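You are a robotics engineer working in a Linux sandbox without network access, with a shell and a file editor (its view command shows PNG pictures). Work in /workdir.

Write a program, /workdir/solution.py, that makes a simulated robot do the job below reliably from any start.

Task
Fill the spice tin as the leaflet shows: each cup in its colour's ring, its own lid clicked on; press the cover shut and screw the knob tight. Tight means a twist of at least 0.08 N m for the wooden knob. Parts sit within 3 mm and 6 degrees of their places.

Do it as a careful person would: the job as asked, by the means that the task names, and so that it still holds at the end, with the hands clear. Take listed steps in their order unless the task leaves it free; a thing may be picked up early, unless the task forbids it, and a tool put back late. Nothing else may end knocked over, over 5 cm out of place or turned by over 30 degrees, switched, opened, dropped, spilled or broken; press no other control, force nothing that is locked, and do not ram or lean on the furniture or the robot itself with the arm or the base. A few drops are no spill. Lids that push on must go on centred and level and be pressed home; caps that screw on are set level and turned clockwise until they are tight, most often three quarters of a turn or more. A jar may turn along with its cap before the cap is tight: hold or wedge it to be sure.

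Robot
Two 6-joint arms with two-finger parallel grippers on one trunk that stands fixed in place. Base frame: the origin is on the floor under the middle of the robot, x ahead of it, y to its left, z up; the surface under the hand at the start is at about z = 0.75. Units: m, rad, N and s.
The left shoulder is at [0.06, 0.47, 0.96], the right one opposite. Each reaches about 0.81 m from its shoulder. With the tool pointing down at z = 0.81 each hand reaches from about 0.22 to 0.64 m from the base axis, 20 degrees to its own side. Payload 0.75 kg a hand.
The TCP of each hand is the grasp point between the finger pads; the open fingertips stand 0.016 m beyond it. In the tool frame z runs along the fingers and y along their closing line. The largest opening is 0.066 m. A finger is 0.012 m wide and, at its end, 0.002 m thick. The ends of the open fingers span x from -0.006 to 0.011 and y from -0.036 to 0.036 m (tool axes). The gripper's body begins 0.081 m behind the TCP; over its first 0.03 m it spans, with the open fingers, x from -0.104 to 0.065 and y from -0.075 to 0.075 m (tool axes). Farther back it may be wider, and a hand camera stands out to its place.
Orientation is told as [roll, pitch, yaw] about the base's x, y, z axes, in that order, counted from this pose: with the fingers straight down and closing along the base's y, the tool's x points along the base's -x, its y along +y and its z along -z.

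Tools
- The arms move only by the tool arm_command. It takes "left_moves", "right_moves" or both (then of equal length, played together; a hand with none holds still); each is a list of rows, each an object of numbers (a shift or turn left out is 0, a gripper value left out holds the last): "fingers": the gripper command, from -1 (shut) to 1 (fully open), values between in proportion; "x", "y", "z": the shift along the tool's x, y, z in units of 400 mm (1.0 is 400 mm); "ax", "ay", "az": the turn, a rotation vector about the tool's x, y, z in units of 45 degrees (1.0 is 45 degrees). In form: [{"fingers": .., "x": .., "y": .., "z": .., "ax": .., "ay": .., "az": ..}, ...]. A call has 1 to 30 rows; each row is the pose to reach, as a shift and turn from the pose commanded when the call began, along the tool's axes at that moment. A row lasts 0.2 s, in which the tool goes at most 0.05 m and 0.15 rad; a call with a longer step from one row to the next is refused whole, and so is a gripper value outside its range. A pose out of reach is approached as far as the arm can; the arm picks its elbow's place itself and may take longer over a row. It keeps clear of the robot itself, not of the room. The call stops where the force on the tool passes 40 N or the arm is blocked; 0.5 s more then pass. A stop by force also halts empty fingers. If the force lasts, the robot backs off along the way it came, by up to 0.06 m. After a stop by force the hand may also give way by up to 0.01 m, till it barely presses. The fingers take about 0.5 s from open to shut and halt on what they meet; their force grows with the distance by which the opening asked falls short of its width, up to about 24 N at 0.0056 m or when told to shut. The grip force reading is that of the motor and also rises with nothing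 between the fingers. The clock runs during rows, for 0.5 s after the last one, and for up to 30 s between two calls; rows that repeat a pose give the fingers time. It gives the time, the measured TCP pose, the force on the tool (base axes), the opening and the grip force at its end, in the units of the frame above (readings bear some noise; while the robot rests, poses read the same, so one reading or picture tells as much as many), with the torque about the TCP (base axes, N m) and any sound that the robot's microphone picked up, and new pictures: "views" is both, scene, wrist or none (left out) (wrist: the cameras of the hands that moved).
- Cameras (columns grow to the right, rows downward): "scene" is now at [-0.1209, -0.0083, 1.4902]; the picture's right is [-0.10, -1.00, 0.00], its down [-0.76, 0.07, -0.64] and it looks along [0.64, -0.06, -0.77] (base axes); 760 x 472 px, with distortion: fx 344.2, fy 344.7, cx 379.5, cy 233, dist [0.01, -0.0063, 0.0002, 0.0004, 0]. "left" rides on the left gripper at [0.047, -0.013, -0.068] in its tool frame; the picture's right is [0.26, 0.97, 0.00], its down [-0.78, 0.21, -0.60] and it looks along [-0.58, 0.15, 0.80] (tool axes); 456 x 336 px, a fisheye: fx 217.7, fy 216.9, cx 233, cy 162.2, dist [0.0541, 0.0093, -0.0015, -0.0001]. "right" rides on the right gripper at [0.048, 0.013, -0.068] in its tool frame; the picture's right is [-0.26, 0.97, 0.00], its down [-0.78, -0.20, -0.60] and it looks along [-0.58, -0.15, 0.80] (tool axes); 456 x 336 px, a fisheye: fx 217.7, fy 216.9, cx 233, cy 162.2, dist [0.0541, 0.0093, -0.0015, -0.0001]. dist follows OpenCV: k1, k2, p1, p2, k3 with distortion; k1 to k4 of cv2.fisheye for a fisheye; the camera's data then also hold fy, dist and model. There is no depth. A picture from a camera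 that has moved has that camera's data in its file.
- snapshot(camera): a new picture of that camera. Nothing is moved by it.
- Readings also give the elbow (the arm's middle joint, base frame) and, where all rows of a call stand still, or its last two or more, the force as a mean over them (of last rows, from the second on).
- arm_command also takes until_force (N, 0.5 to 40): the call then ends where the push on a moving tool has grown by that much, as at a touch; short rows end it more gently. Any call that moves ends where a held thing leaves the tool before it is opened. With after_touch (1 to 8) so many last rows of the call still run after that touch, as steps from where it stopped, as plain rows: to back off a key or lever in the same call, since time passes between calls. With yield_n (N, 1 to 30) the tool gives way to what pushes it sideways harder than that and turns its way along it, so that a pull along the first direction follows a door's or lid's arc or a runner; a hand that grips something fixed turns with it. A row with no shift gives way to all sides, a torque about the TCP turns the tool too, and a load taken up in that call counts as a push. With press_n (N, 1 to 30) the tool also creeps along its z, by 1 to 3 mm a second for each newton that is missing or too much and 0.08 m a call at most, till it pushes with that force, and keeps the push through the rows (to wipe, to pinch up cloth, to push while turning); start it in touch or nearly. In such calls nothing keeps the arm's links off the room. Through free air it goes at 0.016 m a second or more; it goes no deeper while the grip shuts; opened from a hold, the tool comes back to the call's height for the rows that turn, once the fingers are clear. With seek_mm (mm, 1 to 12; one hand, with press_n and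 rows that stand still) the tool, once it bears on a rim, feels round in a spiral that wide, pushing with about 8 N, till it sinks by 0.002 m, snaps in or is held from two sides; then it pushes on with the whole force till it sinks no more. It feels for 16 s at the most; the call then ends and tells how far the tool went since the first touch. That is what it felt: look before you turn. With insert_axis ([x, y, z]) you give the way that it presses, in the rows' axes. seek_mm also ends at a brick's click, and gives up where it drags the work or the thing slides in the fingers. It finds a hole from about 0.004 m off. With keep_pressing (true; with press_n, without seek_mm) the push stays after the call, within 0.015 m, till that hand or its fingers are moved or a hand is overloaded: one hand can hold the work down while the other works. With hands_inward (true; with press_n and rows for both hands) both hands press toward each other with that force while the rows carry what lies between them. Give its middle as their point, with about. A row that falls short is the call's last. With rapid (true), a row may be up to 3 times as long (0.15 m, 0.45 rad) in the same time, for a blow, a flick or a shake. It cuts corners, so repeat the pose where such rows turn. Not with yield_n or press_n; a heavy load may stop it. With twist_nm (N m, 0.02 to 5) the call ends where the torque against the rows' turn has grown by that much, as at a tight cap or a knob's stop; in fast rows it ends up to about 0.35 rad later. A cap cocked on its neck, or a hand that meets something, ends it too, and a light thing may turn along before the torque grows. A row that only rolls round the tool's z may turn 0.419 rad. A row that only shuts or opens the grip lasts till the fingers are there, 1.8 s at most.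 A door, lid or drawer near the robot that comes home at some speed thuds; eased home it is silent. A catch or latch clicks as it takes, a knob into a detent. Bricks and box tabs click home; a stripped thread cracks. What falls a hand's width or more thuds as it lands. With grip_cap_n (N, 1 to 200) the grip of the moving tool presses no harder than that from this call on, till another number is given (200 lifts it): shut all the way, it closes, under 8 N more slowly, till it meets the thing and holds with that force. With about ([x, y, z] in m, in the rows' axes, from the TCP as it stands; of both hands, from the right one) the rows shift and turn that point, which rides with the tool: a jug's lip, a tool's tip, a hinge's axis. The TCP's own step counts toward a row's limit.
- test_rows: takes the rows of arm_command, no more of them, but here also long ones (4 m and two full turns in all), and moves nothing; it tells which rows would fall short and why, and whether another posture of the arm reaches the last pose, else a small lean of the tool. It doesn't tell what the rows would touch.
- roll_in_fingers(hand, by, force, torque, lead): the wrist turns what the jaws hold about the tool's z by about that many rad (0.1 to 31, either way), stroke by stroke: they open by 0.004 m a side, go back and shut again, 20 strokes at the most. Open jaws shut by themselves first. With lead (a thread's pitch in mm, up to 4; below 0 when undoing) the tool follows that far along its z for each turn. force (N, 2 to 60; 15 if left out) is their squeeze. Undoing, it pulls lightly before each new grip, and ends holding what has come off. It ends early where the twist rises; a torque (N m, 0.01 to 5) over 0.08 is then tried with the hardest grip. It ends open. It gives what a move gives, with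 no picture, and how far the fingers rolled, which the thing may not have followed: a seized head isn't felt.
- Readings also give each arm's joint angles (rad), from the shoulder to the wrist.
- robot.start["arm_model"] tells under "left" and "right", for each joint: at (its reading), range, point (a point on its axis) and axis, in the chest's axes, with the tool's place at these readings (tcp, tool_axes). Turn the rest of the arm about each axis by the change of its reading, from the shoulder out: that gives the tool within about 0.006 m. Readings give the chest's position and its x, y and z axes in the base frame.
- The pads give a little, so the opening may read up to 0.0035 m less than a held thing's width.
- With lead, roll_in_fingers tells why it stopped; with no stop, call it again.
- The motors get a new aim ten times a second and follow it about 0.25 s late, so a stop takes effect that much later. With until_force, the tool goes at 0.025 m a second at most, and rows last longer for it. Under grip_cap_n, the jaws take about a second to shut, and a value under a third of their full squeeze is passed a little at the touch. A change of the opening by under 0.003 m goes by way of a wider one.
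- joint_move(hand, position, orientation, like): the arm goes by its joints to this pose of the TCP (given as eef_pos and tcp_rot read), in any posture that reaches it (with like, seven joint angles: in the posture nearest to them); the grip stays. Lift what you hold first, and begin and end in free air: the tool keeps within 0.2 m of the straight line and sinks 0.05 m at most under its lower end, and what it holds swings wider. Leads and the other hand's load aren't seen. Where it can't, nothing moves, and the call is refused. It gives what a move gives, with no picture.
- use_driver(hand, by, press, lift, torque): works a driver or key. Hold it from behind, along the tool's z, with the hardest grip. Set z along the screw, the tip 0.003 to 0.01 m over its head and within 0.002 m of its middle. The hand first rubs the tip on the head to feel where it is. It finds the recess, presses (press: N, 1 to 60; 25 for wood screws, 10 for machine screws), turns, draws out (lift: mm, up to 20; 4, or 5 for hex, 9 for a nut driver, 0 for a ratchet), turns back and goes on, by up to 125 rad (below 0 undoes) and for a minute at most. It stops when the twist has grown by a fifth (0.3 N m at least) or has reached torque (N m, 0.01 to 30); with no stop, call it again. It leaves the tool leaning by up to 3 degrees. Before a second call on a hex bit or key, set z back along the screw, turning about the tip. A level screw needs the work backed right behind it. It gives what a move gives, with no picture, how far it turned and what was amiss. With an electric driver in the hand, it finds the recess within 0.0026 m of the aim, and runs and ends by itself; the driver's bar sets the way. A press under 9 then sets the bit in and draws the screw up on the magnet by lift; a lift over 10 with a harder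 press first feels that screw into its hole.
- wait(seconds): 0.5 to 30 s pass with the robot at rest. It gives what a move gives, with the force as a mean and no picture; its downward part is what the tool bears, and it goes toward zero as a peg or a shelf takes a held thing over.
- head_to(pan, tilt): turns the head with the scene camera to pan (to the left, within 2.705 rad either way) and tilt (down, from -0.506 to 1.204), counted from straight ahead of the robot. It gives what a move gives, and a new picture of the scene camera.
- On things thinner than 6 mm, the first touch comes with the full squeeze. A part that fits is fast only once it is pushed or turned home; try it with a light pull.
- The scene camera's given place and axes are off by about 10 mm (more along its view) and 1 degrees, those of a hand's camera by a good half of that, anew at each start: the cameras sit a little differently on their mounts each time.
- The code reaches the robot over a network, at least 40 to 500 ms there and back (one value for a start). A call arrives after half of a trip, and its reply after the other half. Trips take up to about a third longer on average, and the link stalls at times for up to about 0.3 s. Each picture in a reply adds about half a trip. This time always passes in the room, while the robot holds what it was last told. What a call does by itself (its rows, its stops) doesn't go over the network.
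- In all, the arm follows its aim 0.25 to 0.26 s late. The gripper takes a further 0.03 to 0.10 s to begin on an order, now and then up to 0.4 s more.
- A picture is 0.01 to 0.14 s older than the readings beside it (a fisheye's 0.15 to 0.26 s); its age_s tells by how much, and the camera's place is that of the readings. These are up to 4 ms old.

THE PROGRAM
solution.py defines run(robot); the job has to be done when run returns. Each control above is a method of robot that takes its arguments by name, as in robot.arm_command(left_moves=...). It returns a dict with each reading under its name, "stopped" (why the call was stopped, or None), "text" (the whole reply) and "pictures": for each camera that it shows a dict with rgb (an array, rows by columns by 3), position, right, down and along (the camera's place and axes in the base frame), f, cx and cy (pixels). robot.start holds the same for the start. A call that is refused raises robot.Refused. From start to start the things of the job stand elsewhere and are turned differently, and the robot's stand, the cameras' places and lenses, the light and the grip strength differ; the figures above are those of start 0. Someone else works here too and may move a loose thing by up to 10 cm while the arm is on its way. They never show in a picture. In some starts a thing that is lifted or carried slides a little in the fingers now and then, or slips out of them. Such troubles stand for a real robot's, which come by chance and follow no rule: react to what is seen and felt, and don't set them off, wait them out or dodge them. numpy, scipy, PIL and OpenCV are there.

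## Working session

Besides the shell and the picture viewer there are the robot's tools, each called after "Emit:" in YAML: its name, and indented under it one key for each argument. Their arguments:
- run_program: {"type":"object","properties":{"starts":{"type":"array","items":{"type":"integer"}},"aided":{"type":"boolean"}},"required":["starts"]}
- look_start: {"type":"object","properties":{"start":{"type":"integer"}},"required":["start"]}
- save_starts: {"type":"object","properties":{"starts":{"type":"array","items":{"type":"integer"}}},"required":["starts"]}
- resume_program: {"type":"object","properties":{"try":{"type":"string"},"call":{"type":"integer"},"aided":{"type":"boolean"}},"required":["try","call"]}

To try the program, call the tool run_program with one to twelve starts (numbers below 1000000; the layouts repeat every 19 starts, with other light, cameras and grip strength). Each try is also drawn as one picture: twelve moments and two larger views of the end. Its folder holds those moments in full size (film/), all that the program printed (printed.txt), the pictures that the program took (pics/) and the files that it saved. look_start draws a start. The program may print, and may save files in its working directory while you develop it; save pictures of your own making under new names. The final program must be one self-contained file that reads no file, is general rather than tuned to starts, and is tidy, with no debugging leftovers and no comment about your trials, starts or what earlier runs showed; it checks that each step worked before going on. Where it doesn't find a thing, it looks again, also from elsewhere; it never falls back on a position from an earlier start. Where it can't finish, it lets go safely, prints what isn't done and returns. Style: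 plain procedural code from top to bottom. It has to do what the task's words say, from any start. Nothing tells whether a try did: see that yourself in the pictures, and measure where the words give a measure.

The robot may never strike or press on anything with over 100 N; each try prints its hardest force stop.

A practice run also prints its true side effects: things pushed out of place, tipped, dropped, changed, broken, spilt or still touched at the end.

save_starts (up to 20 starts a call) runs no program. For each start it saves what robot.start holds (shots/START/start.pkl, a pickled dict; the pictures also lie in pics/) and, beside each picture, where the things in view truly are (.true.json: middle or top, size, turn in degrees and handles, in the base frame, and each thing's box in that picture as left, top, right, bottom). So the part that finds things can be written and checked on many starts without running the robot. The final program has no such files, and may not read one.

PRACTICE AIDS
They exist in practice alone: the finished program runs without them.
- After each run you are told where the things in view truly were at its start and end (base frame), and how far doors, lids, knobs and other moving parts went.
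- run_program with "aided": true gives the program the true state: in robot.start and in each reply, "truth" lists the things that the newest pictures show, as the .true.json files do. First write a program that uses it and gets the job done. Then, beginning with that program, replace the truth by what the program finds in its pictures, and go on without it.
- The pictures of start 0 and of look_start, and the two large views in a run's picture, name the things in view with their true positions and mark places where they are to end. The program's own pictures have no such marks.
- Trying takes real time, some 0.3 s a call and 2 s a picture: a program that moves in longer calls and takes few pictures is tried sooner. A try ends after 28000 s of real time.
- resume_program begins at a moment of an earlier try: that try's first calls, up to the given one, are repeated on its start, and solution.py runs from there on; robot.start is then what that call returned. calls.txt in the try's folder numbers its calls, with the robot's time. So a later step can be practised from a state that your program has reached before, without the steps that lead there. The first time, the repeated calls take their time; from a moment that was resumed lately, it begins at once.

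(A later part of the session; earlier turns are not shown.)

```bash
cd /workdir; cat src/00_head.py src/10_geom.py
```

```text
"""Fills the tea spice tin as its leaflet shows: pestle and spoon, cups, lids, cover, knob."""
import cv2
import numpy as np
from scipy.ndimage import gaussian_filter1d
from scipy.spatial.transform import Rotation

# The robot (m, rad).
HANDS = ('left', 'right')
UP = np.array([0.0, 0.0, 1.0])
FINGERS_DOWN = np.diag([-1.0, 1.0, -1.0])
SHOULDER = {'left': np.array([0.06, 0.47, 0.96]), 'right': np.array([0.06, -0.47, 0.96])}
UPPER_ARM, FOREARM, HAND_LENGTH = np.array([0.05955, 0.0, 0.3]), 0.3, 0.2
REACH = 0.6
STIFFNESS = np.array([60, 240, 230, 60, 70, 18])
PLATFORM_EDGE, PLATFORM_TOP = 0.176, 0.833
OPEN = 0.066
HOVER = 0.05
FINGERTIP, PAD = np.array([0.003, 0.0, 0.0157]), np.array([0.0025, 0.0, 0.0117])
# A finger's cross-sections: z, x of its back and front, y of its inner and outer side beyond half the opening.
FINGER = np.array([[0.0157, -0.0012, 0.0078, 0.0, 0.0025], [-0.033, -0.0185, 0.0195, 0.004, 0.0235],
                   [-0.046, -0.023, 0.0245, 0.005, 0.029], [-0.052, -0.025, 0.032, 0.006, 0.031],
                   [-0.066, -0.029, 0.035, 0.006, 0.035]])
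# The undersides of the rail, the camera and the housing opposite it: middle and half size.
HAND_BODY = (([0, 0, -0.068], (0.025, 0.075, 0)), ([0.053, 0, -0.063], (0, 0.025, 0)),
             ([0.066, 0, -0.074], (0, 0.025, 0)), ([-0.081, 0, -0.098], (0.025, 0.025, 0)))
# The straight edges by which a hand's camera sees a finger: start, end, outward direction, points.
FINGER_EDGES = (([0.0065, 0.00019, 0.01575], [-0.0008, 0.00011, 0.0154], [0, 0, 1], 10),
                ([-0.00216, 0.00052, 0.0125], [-0.02252, 0.00602, -0.045], [-1, 0, 0], 20),
                ([0.00922, 0.00403, 0.013], [0.01714, 0.01945, -0.025], [0, 1, 0.3], 20))
# How exactly an edge is seen (pixels), and the share of a part's outline that must lie on edges for it to count as seen.
EDGE_NOISE, SEEN = 0.6, 0.5

# The kit. Heights in the tin count from the top of its ring plate; a loose part's from its foot.
COLOURS = ('black', 'yellow', 'brown', 'red', 'green', 'blue', 'orange')
# How the parts look beside a mat of (200, 200, 200).
PAINT = {'red': (165, 45, 43), 'orange': (200, 119, 58), 'yellow': (198, 172, 60), 'brown': (120, 86, 65),
         'green': (73, 143, 88), 'blue': (58, 94, 163), 'black': (54, 54, 55), 'brass': (145, 110, 42),
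         'wooden': (58, 45, 40), 'steel': (130, 130, 130)}
RING_BEARING = {'red': 90, 'yellow': 30, 'brown': -30, 'green': -90, 'orange': -150, 'blue': 150}
RING_PITCH, RING_RADIUS = 0.064, 0.0309
TIN_INNER, TIN_OUTER, RIM_Z, MAT_Z = 0.0983, 0.1015, 0.0454, -0.021
PLATE_HEIGHT, TABLE_Z = 0.779, -0.029
PROFILE = {'cup': [(24, 0), (24, 41.5), (23.5, 42)], 'lid': [(27, 0), (27, 11.3), (26.3, 12)],
           'pestle': [(6.7, 0), (6.7, 21), (5.55, 43.5), (7, 55), (4, 58)], 'spoon': [(3.6, 0), (3.6, 30)],
           'cover': [(105, 0), (105, 11.7), (13, 11.7), (13, 22), (11.5, 23.5), (2.5, 23.5), (2.5, 31.5)],
           'knob': [(9.5, 0), (9.5, 12), (14.6, 15), (14.8, 24), (11, 28)]}
CREASES = {'cup': [], 'lid': [1], 'pestle': [3, 4], 'spoon': [1], 'cover': [1, 2, 3], 'knob': [3, 4]}
SIZE = {'cup': (0.024, 0.042), 'lid': (0.027, 0.012), 'pestle': (0.007, 0.058), 'spoon': (0.0095, 0.057),
        'cover': (0.105, 0.012), 'knob': (0.015, 0.028), 'sleeve': (0.012, 0.016)}
# Where a part is gripped: the height of the pads above its foot, and its width there.
GRIP = {'cup': (0.032, 0.048), 'lid': (0.007, 0.054), 'pestle': (0.051, 0.014), 'spoon': (0.049, 0.003),
        'cover': (0.018, 0.026), 'knob': (0.018, 0.0296)}
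SEAT_Z = {'cup': -0.017, 'lid': 0.019, 'pestle': -0.017, 'spoon': -0.017, 'cover': 0.0375, 'knob': 0.063}
# How far over its seat a part can first touch what it goes in or on.
ENTRY = {'cup': 0.017, 'lid': 0.006, 'pestle': 0.017, 'spoon': 0.017, 'cover': 0.0085, 'knob': 0.006}
# What a part that is dropped over the tin comes to lie on.
LANDING_Z = {'cup': 0.0, 'lid': 0.024, 'pestle': 0.0, 'spoon': 0.0, 'cover': 0.0445, 'knob': 0.0492}
# The knob's pitch, and the twist read when it is tight: the wrist's own friction and well over 0.08 N m.
THREAD_PITCH, TIGHT = 0.001, 0.27
SMALL_HOLE = {'pestle': (-0.0425, 0.0736), 'spoon': (-0.0425, -0.0736)}
CUP_INNER = 0.0221
# The spoon's bowl is a dish: its profile, the squeezed axes that make it oval, and the middle of its rim.
BOWL = [(15.5, 0), (13.3, 2.2), (5.4, 4)]
BOWL_AXES, BOWL_MIDDLE = np.array([[0.6, 0, 0], [0, 0, 1], [0, 1, 0]]), np.array([0, -0.002, 0.0413])
SPOON, PESTLE, COVER, KNOB = ('brass', 'spoon'), ('brass', 'pestle'), ('steel', 'cover'), ('wooden', 'knob')
PARTS = [PESTLE, SPOON] + [(colour, kind) for kind in ('cup', 'lid') for colour in COLOURS] + [COVER, KNOB]

state = {}


class Setback(Exception):
    """A step did not work, and may be tried again."""


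# ---------------------------------------------------------------- poses and the arm's kinematics

def turn(vector):
    return cv2.Rodrigues(np.asarray(vector, float))[0]


def about(axis, angle):
    c, s = np.cos(angle), np.sin(angle)
    return np.array({'y': [[c, 0, s], [0, 1, 0], [-s, 0, c]], 'z': [[c, -s, 0], [s, c, 0], [0, 0, 1]]}[axis])


def pose(place=(0, 0, 0), axes=np.eye(3)):
    result = np.eye(4)
    result[:3, :3], result[:3, 3] = axes, place
    return result


def nudge(start, change):
    """The pose shifted by change[:3] and turned about its own origin by change[3:], in base axes."""
    return pose(start[:3, 3] + change[:3], turn(change[3:]) @ start[:3, :3])


def change_between(start, end):
    return np.r_[end[:3, 3] - start[:3, 3], Rotation.from_matrix(end[:3, :3] @ start[:3, :3].T).as_rotvec()]


def raised(start, height):
    return pose(start[:3, 3] + height * UP, start[:3, :3])


def carried(frame, points):
    return points @ frame[:3, :3].T + frame[:3, 3]


def unit(vectors):
    return vectors / (np.linalg.norm(vectors, axis=-1, keepdims=True) + 1e-15)


def tilt_of(frame):
    return np.arccos(np.clip(frame[2, 2], -1, 1))


def swing(start, end):
    """The least turn from one direction to another."""
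    axis = np.cross(start, end) + [1e-9, 0, 0]
    return turn(unit(axis) * np.arctan2(np.linalg.norm(axis), start @ end))


def aligned(frame, goal):
    """The pose at the goal's place and along its axis that is turned least from this frame."""
    return pose(goal[:3, 3], swing(frame[:3, 2], goal[:3, 2]) @ frame[:3, :3])


def levelled(frame):
    return aligned(frame, pose(frame[:3, 3]))


def tool_axes(yaw, lean=0.0):
    """Fingers down, the camera looking toward yaw, the fingertips swung that way by lean."""
    return about('z', yaw) @ about('y', -lean) @ FINGERS_DOWN


def forward(hand, q):
    upper = about('z', q[0]) @ about('y', q[1])
    lower = upper @ about('y', q[2])
    axes = lower @ about('z', q[3]) @ about('y', q[4]) @ about('z', q[5])
    return pose(SHOULDER[hand] + upper @ UPPER_ARM + FOREARM * lower[:, 2] + HAND_LENGTH * axes[:, 2], axes)


def inverse(hand, tool):
    wrist = tool[:3, 3] - HAND_LENGTH * tool[:3, 2] - SHOULDER[hand]
    upper, kink = np.linalg.norm(UPPER_ARM), np.arctan2(UPPER_ARM[0], UPPER_ARM[2])
    bend = np.arccos(np.clip((wrist @ wrist - upper ** 2 - FOREARM ** 2) / (2 * upper * FOREARM), -1, 1))
    waist = np.arctan2(wrist[1], wrist[0])
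    shoulder = (np.arctan2(np.hypot(*wrist[:2]), wrist[2]) - kink
                - np.arctan2(FOREARM * np.sin(bend), upper + FOREARM * np.cos(bend)))
    rest = (about('z', waist) @ about('y', shoulder + bend + kink)).T @ tool[:3, :3]
    return np.array([waist, shoulder, bend + kink, np.arctan2(rest[1, 2], rest[0, 2]),
                     np.arccos(np.clip(rest[2, 2], -1, 1)), np.arctan2(rest[2, 1], -rest[2, 0])])


def slopes(function, at, step=1e-5):
    """How the pose function(at) changes with each of its numbers."""
    start = function(at)
    return np.column_stack([change_between(start, function(at + step * e)) / step for e in np.eye(len(at))])


# ---------------------------------------------------------------- calibration
# state['calib'] holds, for each arm, six joint offsets and six errors of the camera's mount, then the tin's x, y, z, yaw.

def offsets(hand, calib=None):
    first = 12 * HANDS.index(hand)
    return (state['calib'] if calib is None else calib)[first:first + 12]


def read_joints(hand):
    reading = state['reading']
    axes = Rotation.from_euler('xyz', reading[hand + '_tcp_rot']).as_matrix() @ FINGERS_DOWN
    return inverse(hand, pose(reading[hand + '_eef_pos'], axes))


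def tool_pose(hand):
    return forward(hand, read_joints(hand) + offsets(hand)[:6])


def mount_pose(hand, calib=None):
    return nudge(state['mount'][hand], offsets(hand, calib)[6:])


def camera_pose(hand, q, calib=None):
    return forward(hand, q + offsets(hand, calib)[:6]) @ mount_pose(hand, calib)


def tin_pose(calib=None):
    x, y, z, yaw = (state['calib'] if calib is None else calib)[24:]
    return pose([x, y, z], about('z', yaw))


def mat_pose():
    """The frame of the mat and the leaflet: where the tin stood at first."""
    return tin_pose() @ state['mat']


def move_tin(new):
    """Take note that the tin now stands here, on a mat that has stayed."""
    mat = mat_pose()
    state['calib'] = np.r_[state['calib'][:24], new[:3, 3], np.arctan2(new[1, 0], new[0, 0])]
    state['mat'] = np.linalg.inv(tin_pose()) @ mat


def learn(slope, prior, change, posterior):
    """Kalman step: a fit with this prior spread has moved a pose that depends on the calibration by slope."""
    gain = state['spread'] @ slope.T @ np.linalg.inv(prior)
    state['calib'] = state['calib'] + gain @ change
    spread = state['spread'] + gain @ (posterior - prior) @ gain.T
    state['spread'] = (spread + spread.T) / 2
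```

```bash
cd /workdir; cat src/20_vision.py
```

```text
# ---------------------------------------------------------------- cameras

def make_view(picture, frame, hand=None, q=None, gap=None):
    return dict(image=picture['rgb'].astype(np.float32), frame=frame, hand=hand, q=q, gap=gap, dist=picture['dist'],
                focal=np.array([picture['f'], picture['fy']]), middle=np.array([picture['cx'], picture['cy']]),
                fisheye=picture['model'] == 'fisheye')


def given_frame(picture):
    axes = np.column_stack([picture['right'], picture['down'], picture['along']])
    return pose(picture['position'], Rotation.from_matrix(axes).as_matrix())


def project(view, points):
    local, k = (points - view['frame'][:3, 3]) @ view['frame'][:3, :3], view['dist']
    if view['fisheye']:
        across = np.hypot(local[..., 0], local[..., 1]) + 1e-12
        angle = np.minimum(np.arctan2(across, local[..., 2]), 1.5)
        a2 = angle ** 2
        flat = local[..., :2] * (angle * (1 + a2 * (k[0] + a2 * (k[1] + a2 * (k[2] + a2 * k[3])))) / across)[..., None]
    else:
        x, y = np.moveaxis(local[..., :2] / np.maximum(local[..., 2:], 1e-3), -1, 0)
        r2 = np.minimum(x * x + y * y, 3)
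        grow = 1 + r2 * (k[0] + r2 * (k[1] + r2 * k[4]))
        flat = np.stack([x * grow + 2 * k[2] * x * y + k[3] * (r2 + 2 * x * x),
                         y * grow + 2 * k[3] * x * y + k[2] * (r2 + 2 * y * y)], -1)
    return flat * view['focal'] + view['middle']


def sample(image, pixels):
    flat = pixels.reshape(-1, 2).astype(np.float32)
    padded = np.concatenate([flat, np.zeros((2000 - len(flat) % 2000, 2), np.float32)]).reshape(-1, 2000, 2)
    values = cv2.remap(image, padded, None, cv2.INTER_LINEAR).reshape((-1,) + image.shape[2:])
    return values[:len(flat)].reshape(pixels.shape[:-1] + image.shape[2:])


def finger_slices(gap, count):
    """The corners of each finger's cross-sections, in the tool frame: finger, slice, corner, xyz."""
    z = np.linspace(FINGER[0, 0], FINGER[-1, 0], count)
    back, front, inner, outer = (np.interp(-z, -FINGER[:, 0], FINGER[:, i]) for i in range(1, 5))
    one = np.stack([np.stack([x, gap / 2 + y, z], -1)
                    for x, y in ((back, inner), (front, inner), (front, outer), (back, outer))], 1)
    return np.stack([one, one * [1, -1, 1]])


def clear_pixels(view):
    """1 where the picture shows the room, 0 at its border and behind the hand's own fingers."""
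    if 'clear' not in view:
        height, width = view['image'].shape[:2]
        clear = np.zeros((height, width), np.uint8)
        if view['fisheye']:
            cv2.circle(clear, (width // 2, height // 2), width // 2 + 8, 1, -1)
            own = dict(view, frame=mount_pose(view['hand']))
            for finger in project(own, finger_slices(view['gap'], 24)).round().astype(np.int32):
                for near, far in zip(finger, finger[1:]):
                    cv2.fillConvexPoly(clear, cv2.convexHull(np.vstack([near, far])), 0)
        else:
            clear[:] = 1
        view['clear'] = cv2.erode(clear, np.ones((7, 7)), borderValue=0).astype(np.float32)
    return view['clear']


# ---------------------------------------------------------------- outlines of things
# An outline has a row for each point: place, direction of the edge, direction away from the thing, the thing's tint.

def tint_of(colour):
    """The way in RGB in which a thing of this colour differs from its surroundings."""
    if colour == 'black':
        return -unit(np.ones(3))
    return unit(PAINT[colour] - np.mean(PAINT[colour])) if colour else np.zeros(3)


def spokes(count):
    angles = (np.arange(count) + 0.5) * 2 * np.pi / count
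    return np.stack([np.cos(angles), np.sin(angles), 0 * angles], -1)


def outline_rows(points, along, outward, colour=None):
    return np.hstack(np.broadcast_arrays(points, along, outward, tint_of(colour)))


def circle(radius, z, colour=None, centre=(0, 0, 0), count=None):
    out = spokes(count or int(np.clip(radius * 2400, 20, 150)))
    return outline_rows(centre + radius * out + z * UP, np.cross(UP, out), out, colour)


def flanks(bottom, top, eye, colour=None, count=8):
    """The two lines that bound a cone between the circles bottom and top, each given as (radius, z)."""
    (r0, z0), (r1, z1) = bottom, top
    cosine = (r0 + (r1 - r0) * (eye[2] - z0) / (z1 - z0)) / (np.hypot(*eye[:2]) + 1e-9)
    rows = [np.zeros((0, 12))]
    for side in (-1, 1) if abs(cosine) < 0.95 else ():
        out = about('z', np.arctan2(eye[1], eye[0]) + side * np.arccos(cosine))[:, 0]
        start, along = r0 * out + z0 * UP, (r1 - r0) * out + (z1 - z0) * UP
        rows.append(outline_rows(start + (np.arange(count)[:, None] + 0.5) / count * along, unit(along), out, colour))
    return np.vstack(rows)


def lathe(profile, eye, colour=None, creases=()):
    """The outline of a turned body with this profile of (radius, z) from its foot up, and the creases named."""
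    profile = np.array(profile)
    faces = unit(np.diff(np.vstack([profile[:1] * [0, 1], profile, profile[-1:] * [0, 1]]), axis=0)[:, ::-1] * [1, -1])
    parts = [flanks(a, b, eye, colour, int(np.clip(600 * (b[1] - a[1]), 2, 10)))
             for a, b in zip(profile, profile[1:]) if b[1] > a[1]]
    for i, (radius, z) in enumerate(profile):
        rows = circle(radius, z, colour)
        normals = [rows[:, 6:9] * face[0] + UP * face[1] for face in faces[i:i + 2]]
        lower, upper = (((eye - rows[:, :3]) * normal).sum(1) > 0 for normal in normals)
        rows[:, 6:9] = sum(normals)
        rows[lower & upper, 9:] = 0
        parts.append(rows[(lower != upper) | lower & (i in creases)])
    rows = np.vstack(parts)
    rays = rows[:, None, :3] + np.geomspace(0.0005, 0.04, 20)[:, None] * unit(eye - rows[:, :3])[:, None]
    body = np.interp(rays[..., 2], profile[:, 1], profile[:, 0], 0, 0)
    return rows[(np.hypot(rays[..., 0], rays[..., 1]) > body - 0.0002).all(1)]


def blocked(points, eye, frame, radius, z0, z1):
    """Which points does a cylinder hide from the eye?"""
    back = np.linalg.inv(frame)
    points, eye = carried(back, points), carried(back, eye)
    ray = eye - points
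    ends = (np.array([[z0], [z1]]) - points[:, 2]) / (ray[:, 2] + 1e-12)
    first, last = np.maximum(ends.min(0), 0), np.minimum(ends.max(0), 1)
    nearest = np.clip(-(points * ray)[:, :2].sum(1) / ((ray[:, :2] ** 2).sum(1) + 1e-12), first, last)
    return (first < last) & (np.linalg.norm(points[:, :2] + nearest[:, None] * ray[:, :2], axis=1) < radius)


def behind_tin_wall(points, eye, tin):
    back = np.linalg.inv(tin)
    points, eye = carried(back, points), carried(back, eye)
    at_rim = points + (eye - points) * ((RIM_Z - points[:, 2]) / (eye[2] - points[:, 2]))[:, None]
    inside = np.hypot(*points[:, :2].T) < TIN_INNER + 0.001
    covered = np.hypot(*at_rim[:, :2].T) > TIN_INNER - 0.001
    return (points[:, 2] < RIM_Z - 0.002) & np.where(inside, covered, blocked(points, eye, np.eye(4), TIN_OUTER, -1, RIM_Z))


def visible_outline(view, shape, frame, hidden):
    eye = view['frame'][:3, 3]
    rows = shape(carried(np.linalg.inv(frame), eye))
    points = carried(frame, rows[:, :3])
    return rows[(sample(clear_pixels(view), project(view, points)) > 0.99) & ~hidden(points, eye)]


def moved_outline(shape, frame, eye):
    """The outline of a thing that has this pose."""
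    rows = shape(carried(np.linalg.inv(frame), eye))
    return np.hstack([carried(frame, rows[:, :3]), rows[:, 3:6] @ frame[:3, :3].T, rows[:, 6:9] @ frame[:3, :3].T, rows[:, 9:]])


def drawn(view, rows, frame):
    """The outline's pixels, and there its outward normals in the picture."""
    points = carried(frame, rows[:, :3])
    pixels = project(view, points)
    along, outward = (project(view, points + 1e-4 * rows[:, i:i + 3] @ frame[:3, :3].T) - pixels for i in (3, 6))
    normals = unit(along[:, ::-1] * [1, -1])
    return pixels, normals * np.where((normals * outward).sum(1) < 0, -1, 1)[:, None]


# ---------------------------------------------------------------- fitting outlines to a picture

def edge_worth(gradient, tints):
    """From 0 to 1: how much a colour gradient across the outline looks like the thing's edge."""
    size = np.linalg.norm(gradient, axis=-1)
    agreement = -(gradient * tints).sum(-1) / (size + 1)
    return size / (size + 10) * np.where(tints.any(-1), np.clip(0.6 + 2 * agreement, 0.15, 1), 0.8)


def find_edges(view, pixels, normals, tints, reach):
    """For each outline point, how far along its normal the likeliest edge lies, and that edge's worth."""
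    steps = np.arange(-reach - 2.5, reach + 2.6, 0.5)
    line = pixels[:, None] + steps[None, :, None] * normals[:, None]
    sideways = (normals[:, ::-1] * [1, -1])[:, None]
    profile = sum(sample(view['image'], line + k * sideways) for k in (-1, 0, 1)) / 3
    gradient = 2 * gaussian_filter1d(profile, 1.2, axis=1, order=1)
    size = np.linalg.norm(gradient, axis=-1)
    before, after = np.roll(size, 1, 1), np.roll(size, -1, 1)
    worth = edge_worth(gradient, tints[:, None]) * (size >= before) * (size > after) * (np.abs(steps) <= reach)
    best = np.arange(len(pixels)), (worth ** 2 * np.exp(-(steps / reach) ** 2)).argmax(1)
    fraction = 0.5 * (before[best] - after[best]) / np.minimum(before[best] - 2 * size[best] + after[best], -1e-6)
    return steps[best[1]] + 0.5 * np.clip(fraction, -1, 1), worth[best]


def fit_outline(view, shape, expected, prior, hidden, start=None, reaches=(4, 3, 2, 1.5)):
    """The pose near the expected one in which the outline lies on the picture's edges.

    Returns it with its covariance, the share of the outline that lies on an edge, and the number of such points."""
    weight = np.linalg.inv(prior)
    change = np.zeros(6) if start is None else change_between(expected, start)
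    for reach in reaches:
        frame = nudge(expected, change)
        rows = visible_outline(view, shape, frame, hidden)
        if len(rows) < 6:
            return expected, prior, 0.0, 0
        pixels, normals = drawn(view, rows, frame)
        distance, worth = find_edges(view, pixels, normals, rows[:, 9:], reach)
        slope = np.column_stack([((project(view, carried(nudge(frame, 1e-5 * e), rows[:, :3])) - pixels)
                                  * normals).sum(1) / 1e-5 for e in np.eye(6)])
        step = np.zeros(6)
        for softness in np.linspace(0.6, 0.25, 6) * reach:
            trust = worth ** 2 / (1 + ((distance - slope @ step) / softness) ** 2) ** 2 / EDGE_NOISE ** 2
            information = slope.T @ (slope * trust[:, None]) + weight
            step = np.linalg.solve(information, slope.T @ (trust * distance) - weight @ change)
        change = change + step
    on_edge = (np.abs(distance - slope @ step) < 0.8) & (worth > 0.2)
    return nudge(expected, change), np.linalg.inv(information), on_edge.mean(), int(on_edge.sum())


def outline_scores(view, rows, frame, shifts, blur, like=None):
    """For each shift, how well the outline runs along edges and, given a likeness picture, round its own colour."""
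    if blur not in view:
        smooth = 150 * np.log(cv2.GaussianBlur(view['image'], (0, 0), blur) + 20) * (0.5 + blur) / 8
        view[blur] = cv2.Sobel(smooth, -1, 1, 0), cv2.Sobel(smooth, -1, 0, 1)
    rows = rows[::1 + len(rows) // 90]
    normals = drawn(view, rows, frame)[1]
    pixels = project(view, carried(frame, rows[:, :3]) + shifts[:, None])
    rightward, downward = (sample(slope, pixels) for slope in view[blur])
    gradient = rightward * normals[:, :1] + downward * normals[:, 1:]
    clear = sample(clear_pixels(view), pixels)
    worth = edge_worth(gradient, rows[:, 9:]) * ((gradient ** 2).sum(-1) / ((rightward ** 2 + downward ** 2).sum(-1) + 1)) ** 2
    if like is not None:
        inside, outside = (sample(like, pixels + side * (1 + blur) * normals) for side in (-1, 1))
        worth *= np.where(rows[:, 9:].any(1), np.sqrt(inside) * (1 - 0.6 * outside), np.sqrt(inside.mean(1))[:, None])
    return (worth * clear).sum(1) / (0.8 * clear.sum(1) + 0.2 * len(rows))


def search_outline(view, shape, frames, shifts, hidden, blur, like=None):
    """Of these poses, each tried with all these shifts, the one whose outline fits best."""
    best = (-np.inf, frames[0])
    for frame in frames:
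        rows = visible_outline(view, shape, frame, hidden)
        if len(rows) >= 6:
            score = outline_scores(view, rows, frame, shifts, blur, like)
            if score.max() > best[0]:
                best = (score.max(), pose(frame[:3, 3] + shifts[score.argmax()], frame[:3, :3]))
    return best[1]


def grid(*reaches, step):
    """Shifts along x, y and z, each out to its reach either way."""
    ticks = [np.arange(-round(reach / step), round(reach / step) + 1) * step for reach in reaches]
    return np.stack(np.meshgrid(*ticks, indexing='ij'), -1).reshape(-1, 3)


def nothing_hidden(points, eye):
    return np.zeros(len(points), bool)


def finger_outline(gap):
    rows = []
    for side in (np.array([1, 1, 1]), np.array([1, -1, 1])):
        for start, end, outward, count in FINGER_EDGES:
            points = np.linspace(start, end, count) + [0, gap / 2, 0]
            rows.append(outline_rows(points * side, unit(np.subtract(end, start) * side), outward * side, 'black'))
    return np.vstack(rows)


def calibrate_on_fingers(views):
    """Learn where the camera sits on its hand from the open fingers, which alone stay sharp in the mean of its pictures."""
    hand, rows = views[0]['hand'], finger_outline(views[0]['gap'])
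    image = np.mean([view['image'] for view in views], axis=0)
    own = dict(views[0], image=image, frame=mount_pose(hand), clear=np.ones(image.shape[:2], np.float32))
    slope = slopes(lambda calib: own['frame'] @ np.linalg.inv(mount_pose(hand, calib)), state['calib'])
    prior = slope @ state['spread'] @ slope.T + np.diag([0.0001] * 3 + [0.002] * 3) ** 2
    shifts, fits = grid(0.024, 0.018, 0.032, step=0.002), []
    scores = outline_scores(own, rows, np.eye(4), shifts, 1.5)
    for _ in range(12):
        shift = shifts[scores.argmax()]
        scores[np.linalg.norm(shifts - shift, axis=1) < 0.004] = 0
        fits.append(fit_outline(own, lambda eye: rows, np.eye(4), prior, nothing_hidden, pose(shift), (4, 3, 3, 2, 1.5)))
    seen, posterior, share, _ = max(fits, key=lambda fit: fit[3])
    if share < 0.7:
        raise Setback(f'the {hand} camera does not make out its own fingers')
    learn(slope, prior, change_between(np.eye(4), seen), posterior)


def ring_centre(colour):
    return np.zeros(3) if colour == 'black' else RING_PITCH * about('z', np.radians(RING_BEARING[colour]))[:, 0]


def rings_outline(eye):
    return np.vstack([circle(RING_RADIUS, 0, colour, ring_centre(colour), 60) for colour in COLOURS])


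def search_rings(view, tin, reach, yaws):
    """The tin's pose within reach of this one in which its rings lie best on bands of their colours."""
    step, margin = 0.002, 0.1
    ticks = np.arange(-round((reach + margin) / step), round((reach + margin) / step) + 1) * step
    plane = np.stack(np.meshgrid(ticks, ticks, [0], indexing='ij'), -1)[:, :, 0]
    top = sample(view['image'], project(view, plane + tin[:3, 3]))
    chroma = top - top.mean(-1, keepdims=True)
    strength = np.linalg.norm(chroma, axis=-1)
    likeness = {colour: (np.clip(chroma @ tint_of(colour) / (strength + 1), 0, 1) ** 12
                         * np.minimum(strength / 45, 1)).astype(np.float32) for colour in RING_BEARING}
    border, best = round(reach / step), (-np.inf, tin)
    patch = plane[border:len(plane) - border, border:len(plane) - border]
    for yaw in yaws:
        score = 0
        for colour, like in likeness.items():
            radius = np.linalg.norm(patch - about('z', yaw) @ ring_centre(colour), axis=-1)
            band, hole = np.exp(-((radius - 0.0285) / 0.003) ** 2), radius < 0.022
            kernel = (band / band.sum() - hole / hole.sum()).astype(np.float32)
            score = score + np.sqrt(np.maximum(cv2.matchTemplate(like, kernel, cv2.TM_CCORR), 0))
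        if score.max() > best[0]:
            shift = (np.array(np.unravel_index(score.argmax(), score.shape)) - border) * step
            best = (score.max(), pose(tin[:3, 3] + [*shift, 0], about('z', yaw)))
    return best[1]
```

```bash
cd /workdir; cat src/25_things.py src/28_tin.py
```

```text
# ---------------------------------------------------------------- finding things

def bowl_outline(eye):
    rows = lathe(np.array(BOWL) / 1000, np.linalg.solve(BOWL_AXES, eye - BOWL_MIDDLE), 'brass')
    rows = np.hstack([rows[:, :3] @ BOWL_AXES.T + BOWL_MIDDLE, rows[:, 3:6] @ BOWL_AXES.T,
                      rows[:, 6:9] @ np.linalg.inv(BOWL_AXES), rows[:, 9:]])
    return rows[rows[:, 2] > 0.032]


def shape_of(part, in_hand=False, in_sleeve=False):
    """The part's outline as a function of the eye's place in its frame."""
    colour, kind = part
    tint = None if part == KNOB or in_hand and colour != 'brass' else colour

    def outline(eye):
        rows = lathe(np.array(PROFILE[kind]) / 1000, eye, tint, CREASES[kind])
        if kind == 'cup':
            mouth = circle(CUP_INNER, SIZE[kind][1])
            rows = np.vstack([rows, mouth[mouth[:, 6:9] @ unit(eye - SIZE[kind][1] * UP) > -0.15]])
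        if kind == 'spoon':
            rows = np.vstack([rows, bowl_outline(eye)])
        return rows[rows[:, 2] > 0.02] if in_sleeve else rows
    return outline


def body_points(kind, frame):
    if kind == 'cover':
        return corners_of(frame, SIZE[kind][0], 0, SIZE[kind][1])
    profile = np.array(PROFILE[kind] + [(3.5, 57)] * (kind == 'spoon')) / 1000
    return carried(frame, np.vstack([radius * spokes(24) + z * UP for radius, z in profile]))


def middle_of(kind, frame):
    return carried(frame, SIZE[kind][1] / 2 * UP)


def resting(kind, place, axes):
    """The part turned like this, with its middle over this place and its lowest point on it."""
    frame = pose(place - axes @ (SIZE[kind][1] / 2 * UP), axes)
    return raised(frame, place[2] - body_points(kind, frame)[:, 2].min())


def likeness(view, part):
    """From 0 to 1, how much each pixel has the part's colour."""
    colour, kind = part
    if colour == 'steel':
        return np.ones(view['image'].shape[:2], np.float32)
    seen, paint = np.log((view['image'] + 8) / view['white']), np.log(np.add(PAINT[colour], 8) / 200)
    chroma, wanted = seen[..., ::2] - seen[..., 1:2], paint[::2] - paint[1]
    strength = np.linalg.norm(wanted)
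    along, across = chroma @ unit(wanted) - 0.9 * strength, chroma @ (unit(wanted)[::-1] * [1, -1])
    shade = seen.max(-1) - paint.max() + (0.45 if kind == 'cup' else 0)
    unlike = (along / (0.08 + 0.3 * strength)) ** 2 + (across / (0.08 + 0.07 * strength)) ** 2 + (shade / 0.4) ** 2
    return np.exp(-unlike * (0.15 if part == KNOB else 0.5)).astype(np.float32)


def paint_out(view, points):
    hull = cv2.convexHull(project(view, points).round().astype(np.int32))
    cv2.fillConvexPoly(clear_pixels(view), hull, 0)


def corners_of(frame, radius, z0, z1):
    return carried(frame, np.vstack([radius * spokes(24) + z * UP for z in (z0, z1)]))


def upright(kind):
    """The axes of a part that stands as the kit is laid out: the spoon's bowl broad across the mat's y."""
    return mat_pose()[:3, :3] @ about('z', -np.pi / 2 if kind == 'spoon' else 0)


def attitudes(kind):
    """The ways in which a part may have come to rest."""
    if kind in ('lid', 'cover'):
        return [upright(kind)]
    turns = [about('z', yaw) for yaw in np.radians(np.arange(0, 360, 20))]
    lying = [axes @ about('y', 1.4 if kind == 'knob' else np.pi / 2) @ about('z', np.pi / 2) for axes in turns]
    standing = [axes @ upright(kind) for axes in (turns[::2] if kind == 'spoon' else turns[:1])]
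    return standing + lying + [about('y', np.pi)] * (kind == 'knob')


def beyond_mat(local):
    """How far these points of the mat's frame lie outside the mat."""
    return np.maximum(np.abs(local[..., 0] + 0.0075) - 0.1675, np.abs(local[..., 1]) - 0.42)


def ground(local):
    """The height of what a thing stands on at these points of the mat's frame: the mat, or the table round it."""
    return np.interp(beyond_mat(local), [-0.005, 0.02], [MAT_Z, TABLE_Z])


def table_places():
    """A grid of places on the table, and which of them neither the leaflet nor the platform takes."""
    local = np.stack(np.meshgrid(np.arange(-0.3, 0.34, 0.004), np.arange(-0.66, 0.62, 0.004), [0], indexing='ij'), -1)[:, :, 0]
    local[..., 2] = ground(local)
    places = carried(mat_pose(), local)
    return places, (leaflet_distance(local) > -0.005) & (places[..., 0] > PLATFORM_EDGE - 0.02)


def leaflet_distance(local):
    """From points in the mat's frame to the leaflet that leans back behind the mat."""
    x, y, z = np.moveaxis(local, -1, 0)
    return np.max([0.94 * (0.165 - x) + 0.34 * (z - TABLE_Z), np.abs(y - 0.15) - 0.22, z - 0.26], axis=0)


def off_centre(places):
    """How far these places lie from the tin's axis."""
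    return np.linalg.norm((places - tin_pose()[:3, 3])[..., :2], axis=-1)


def apart_from(places, part, others):
    """Which places leave this part clear of the others, given as {part: pose}."""
    free = np.ones(places.shape[:-1], bool)
    for other, frame in others.items():
        if other[1] != 'sleeve' and other != part:
            free &= (np.linalg.norm((places - middle_of(other[1], frame))[..., :2], axis=-1)
                     > SIZE[part[1]][0] + SIZE[other[1]][0] - 0.012)
    return free


def beside_tin(places, kind):
    return off_centre(places) > TIN_OUTER + SIZE[kind][0] - 0.008


def place_scores(view, part, axes, places):
    """How well the picture shows the part resting at each of these places, turned like this."""
    like, scores, (radius, height) = likeness(view, part), np.zeros(len(places)), SIZE[part[1]]
    stance, eye = resting(part[1], np.zeros(3), axes), view['frame'][:3, 3]
    shape = shape_of(part, in_sleeve=part[0] == 'brass' and tilt_of(stance) < 0.6)
    body = carried(stance, np.vstack([0.6 * radius * spokes(5) + z * height * UP for z in (0.5, 0.8)]))
    pixels = project(view, places[:, None] + body)
    likely = np.flatnonzero((sample(like, pixels) * sample(clear_pixels(view), pixels)).mean(1) > 0.12)
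    cells = np.unique((places[likely] / (0.2 * (eye[2] - tin_pose()[2, 3]) + 0.015)).round(), axis=0, return_inverse=True)[1].ravel()
    for cell in np.unique(cells):
        chosen = likely[cells == cell]
        middle = places[chosen].mean(0)
        frame = pose(middle) @ stance
        blur = 0.6 if not view['fisheye'] else 1.0 if np.linalg.norm(middle - eye) > 0.21 else 1.5
        scores[chosen] = outline_scores(view, shape(carried(np.linalg.inv(frame), eye)), frame, places[chosen] - middle, blur, like)
    return scores


def without(view, things, tin=True):
    """The picture with the robot's platform, these things and the tin left out."""
    view = dict(view, clear=clear_pixels(view).copy())
    if tin:
        paint_out(view, corners_of(tin_pose(), TIN_OUTER + 0.002, MAT_Z, RIM_Z))
    for y in np.arange(-0.8, 0.8, 0.05):
        paint_out(view, grid(0.03, 0.03, 0, step=0.03) + [PLATFORM_EDGE - 0.025, y, PLATFORM_TOP])
    for (_, kind), frame in things.items():
        paint_out(view, corners_of(frame, SIZE[kind][0], 0, SIZE[kind][1]))
    return view


def joint_scores(views, part, axes, places, wanted):
    """How well the pictures together show the part resting at each wanted place of the grid."""
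    total, weights = np.zeros(wanted.shape), np.full(wanted.shape, 1.0)
    body = carried(resting(part[1], np.zeros(3), axes), 0.7 * SIZE[part[1]][0] * spokes(4) + 0.8 * SIZE[part[1]][1] * UP)
    for view in views:
        distance = np.linalg.norm(places - view['frame'][:3, 3], axis=-1)
        chosen = wanted & (distance < (0.45 if view['fisheye'] else 2))
        if chosen.any():
            weight, scores = np.zeros(wanted.shape), np.zeros(wanted.shape)
            weight[chosen] = sample(clear_pixels(view), project(view, places[chosen][:, None] + body)).mean(1) ** 3
            scores[weight > 0.1] = place_scores(view, part, axes, places[weight > 0.1])
            weight *= (0.25 / np.maximum(distance, 0.15)) ** 2 if view['fisheye'] else 0.7
            total += weight * cv2.GaussianBlur(cv2.dilate(scores, np.ones((3, 3))), (0, 0), 0.6)
            weights += weight
    return total / (weights - 0.7)


def best_place(scores, places):
    return places[np.unravel_index(scores.argmax(), scores.shape)]


def spot_things(views):
    """Where the pictures show the parts standing on the table; the plainest is taken first."""
    places, free = table_places()
    masked, found = [without(view, {}) for view in views], {}
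    first = {part: joint_scores(masked, part, upright(part[1]), places, free & beside_tin(places, part[1])) for part in PARTS}
    while first:
        part = max(first, key=lambda part: (first[part] * apart_from(places, part, found)).max())
        rough = first.pop(part) * apart_from(places, part, found)
        scores = joint_scores(masked, part, upright(part[1]), places, rough > max(0.05, 0.4 * rough.max()))
        if scores.max() > 0.13:
            found[part] = pose(best_place(scores, places), upright(part[1]))
            for view in masked:
                paint_out(view, corners_of(found[part], SIZE[part[1]][0], 0, SIZE[part[1]][1]))
    return found


def where(part):
    return tin_pose() @ state['placed'][part] if part in state['placed'] else state['loose'].get(part)


def known_things(but=None):
    return {thing: where(thing) for thing in (*state['loose'], *state['placed']) if thing != but}


def doubt(part, frame):
    """Take note that the part is somewhere about this pose, and has to be looked for."""
    if part not in state['placed']:
        state['loose'][part] = pose([*middle_of(part[1], frame)[:2], mat_pose()[2, 3] + MAT_Z], upright(part[1]))
        state['unsure'].add(part)


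def hidden_behind(things, points, eye):
    result = np.zeros(len(points), bool)
    for (_, kind), frame in things.items():
        result |= blocked(points, eye, frame, SIZE[kind][0] + 0.001, 0, SIZE[kind][1] + 0.001)
    return result


def hidden_by(things):
    """The test for points that the tin's wall, the robot's platform or one of these things hides."""
    def hidden(points, eye):
        at_platform = points + (eye - points) * ((PLATFORM_TOP - points[:, 2]) / (eye[2] - points[:, 2]))[:, None]
        return (behind_tin_wall(points, eye, tin_pose()) | (at_platform[:, 0] < PLATFORM_EDGE + 0.003)
                | hidden_behind(things, points, eye))
    return hidden


def mat_colour(view):
    points = carried(tin_pose(), np.vstack([radius * spokes(60) + MAT_Z * UP for radius in (0.13, 0.15)]))
    pixels = project(view, points[~behind_tin_wall(points, view['frame'][:3, 3], tin_pose())])
    return np.percentile(sample(view['image'], pixels)[sample(clear_pixels(view), pixels) > 0.99], 70, axis=0)


def tin_outline(eye):
    """The outline of the tin with what has been put in or on it."""
    placed = state['placed']
    if COVER in placed:
        return moved_outline(shape_of(COVER), placed[COVER], eye)
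    outlines = {part: moved_outline(shape_of(part), frame, eye)[::2] for part, frame in placed.items() if part[0] in COLOURS}
    outlines['rings'] = rings_outline(eye)
    outlines['rim'] = np.vstack([circle(radius, RIM_Z, count=70) for radius in (TIN_INNER, TIN_OUTER)])
    return np.vstack([rows[~hidden_behind({part: at for part, at in placed.items() if part != own}, rows[:, :3], eye)]
                      for own, rows in outlines.items()])


def tin_may_have_slid(distance):
    state['spread'][24:, 24:] += np.diag([distance, distance, 0, 5 * distance]) ** 2


def calibrate_on_tin(view, in_front=None, start=None):
    """Learn from the tin in a hand's picture, and set the picture's camera as that tells."""
    hand, tin, hidden = view['hand'], tin_pose(), hidden_by({**state['loose'], **(in_front or {})})
    slope = slopes(lambda calib: view['frame'] @ np.linalg.inv(camera_pose(hand, view['q'], calib)) @ tin_pose(calib),
                   state['calib'])
    prior = slope @ state['spread'] @ slope.T + np.diag([0.0006] * 3 + [0.002] * 3) ** 2
    seen, posterior, share, count = fit_outline(view, tin_outline, tin, prior, hidden, start)
    if share < 0.5 or count < 25:
        return False
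    learn(slope, prior, change_between(tin, seen), posterior)
    view['frame'] = tin_pose() @ np.linalg.inv(seen) @ view['frame']
    return True


def tie_view(view, in_front=None):
    """Calibrate on the tin; if it does not fit where it was, search for it round there."""
    if calibrate_on_tin(view, in_front):
        return True
    hidden = hidden_by({**state['loose'], **(in_front or {})})
    if len(visible_outline(view, tin_outline, tin_pose(), hidden)) < 70:
        return False
    for reach, step, blur in ((0.02, 0.001, 1.2), (0.12, 0.003, 2.0)):
        start = search_outline(view, tin_outline, [tin_pose()], grid(reach, reach, 0, step=step), nothing_hidden, blur)
        before = dict(state)
        move_tin(start)
        seen, _, share, count = fit_outline(view, tin_outline, start, np.diag([0.003, 0.003, 0.001, 0.005, 0.005, 0.05]) ** 2, hidden)
        if share > 0.62 and count > 45:
            move_tin(pose([*seen[:2, 3], start[2, 3]], seen[:3, :3]))
            tin_may_have_slid(0.003)
            return calibrate_on_tin(view, in_front)
        state.update(before)
    return False
```

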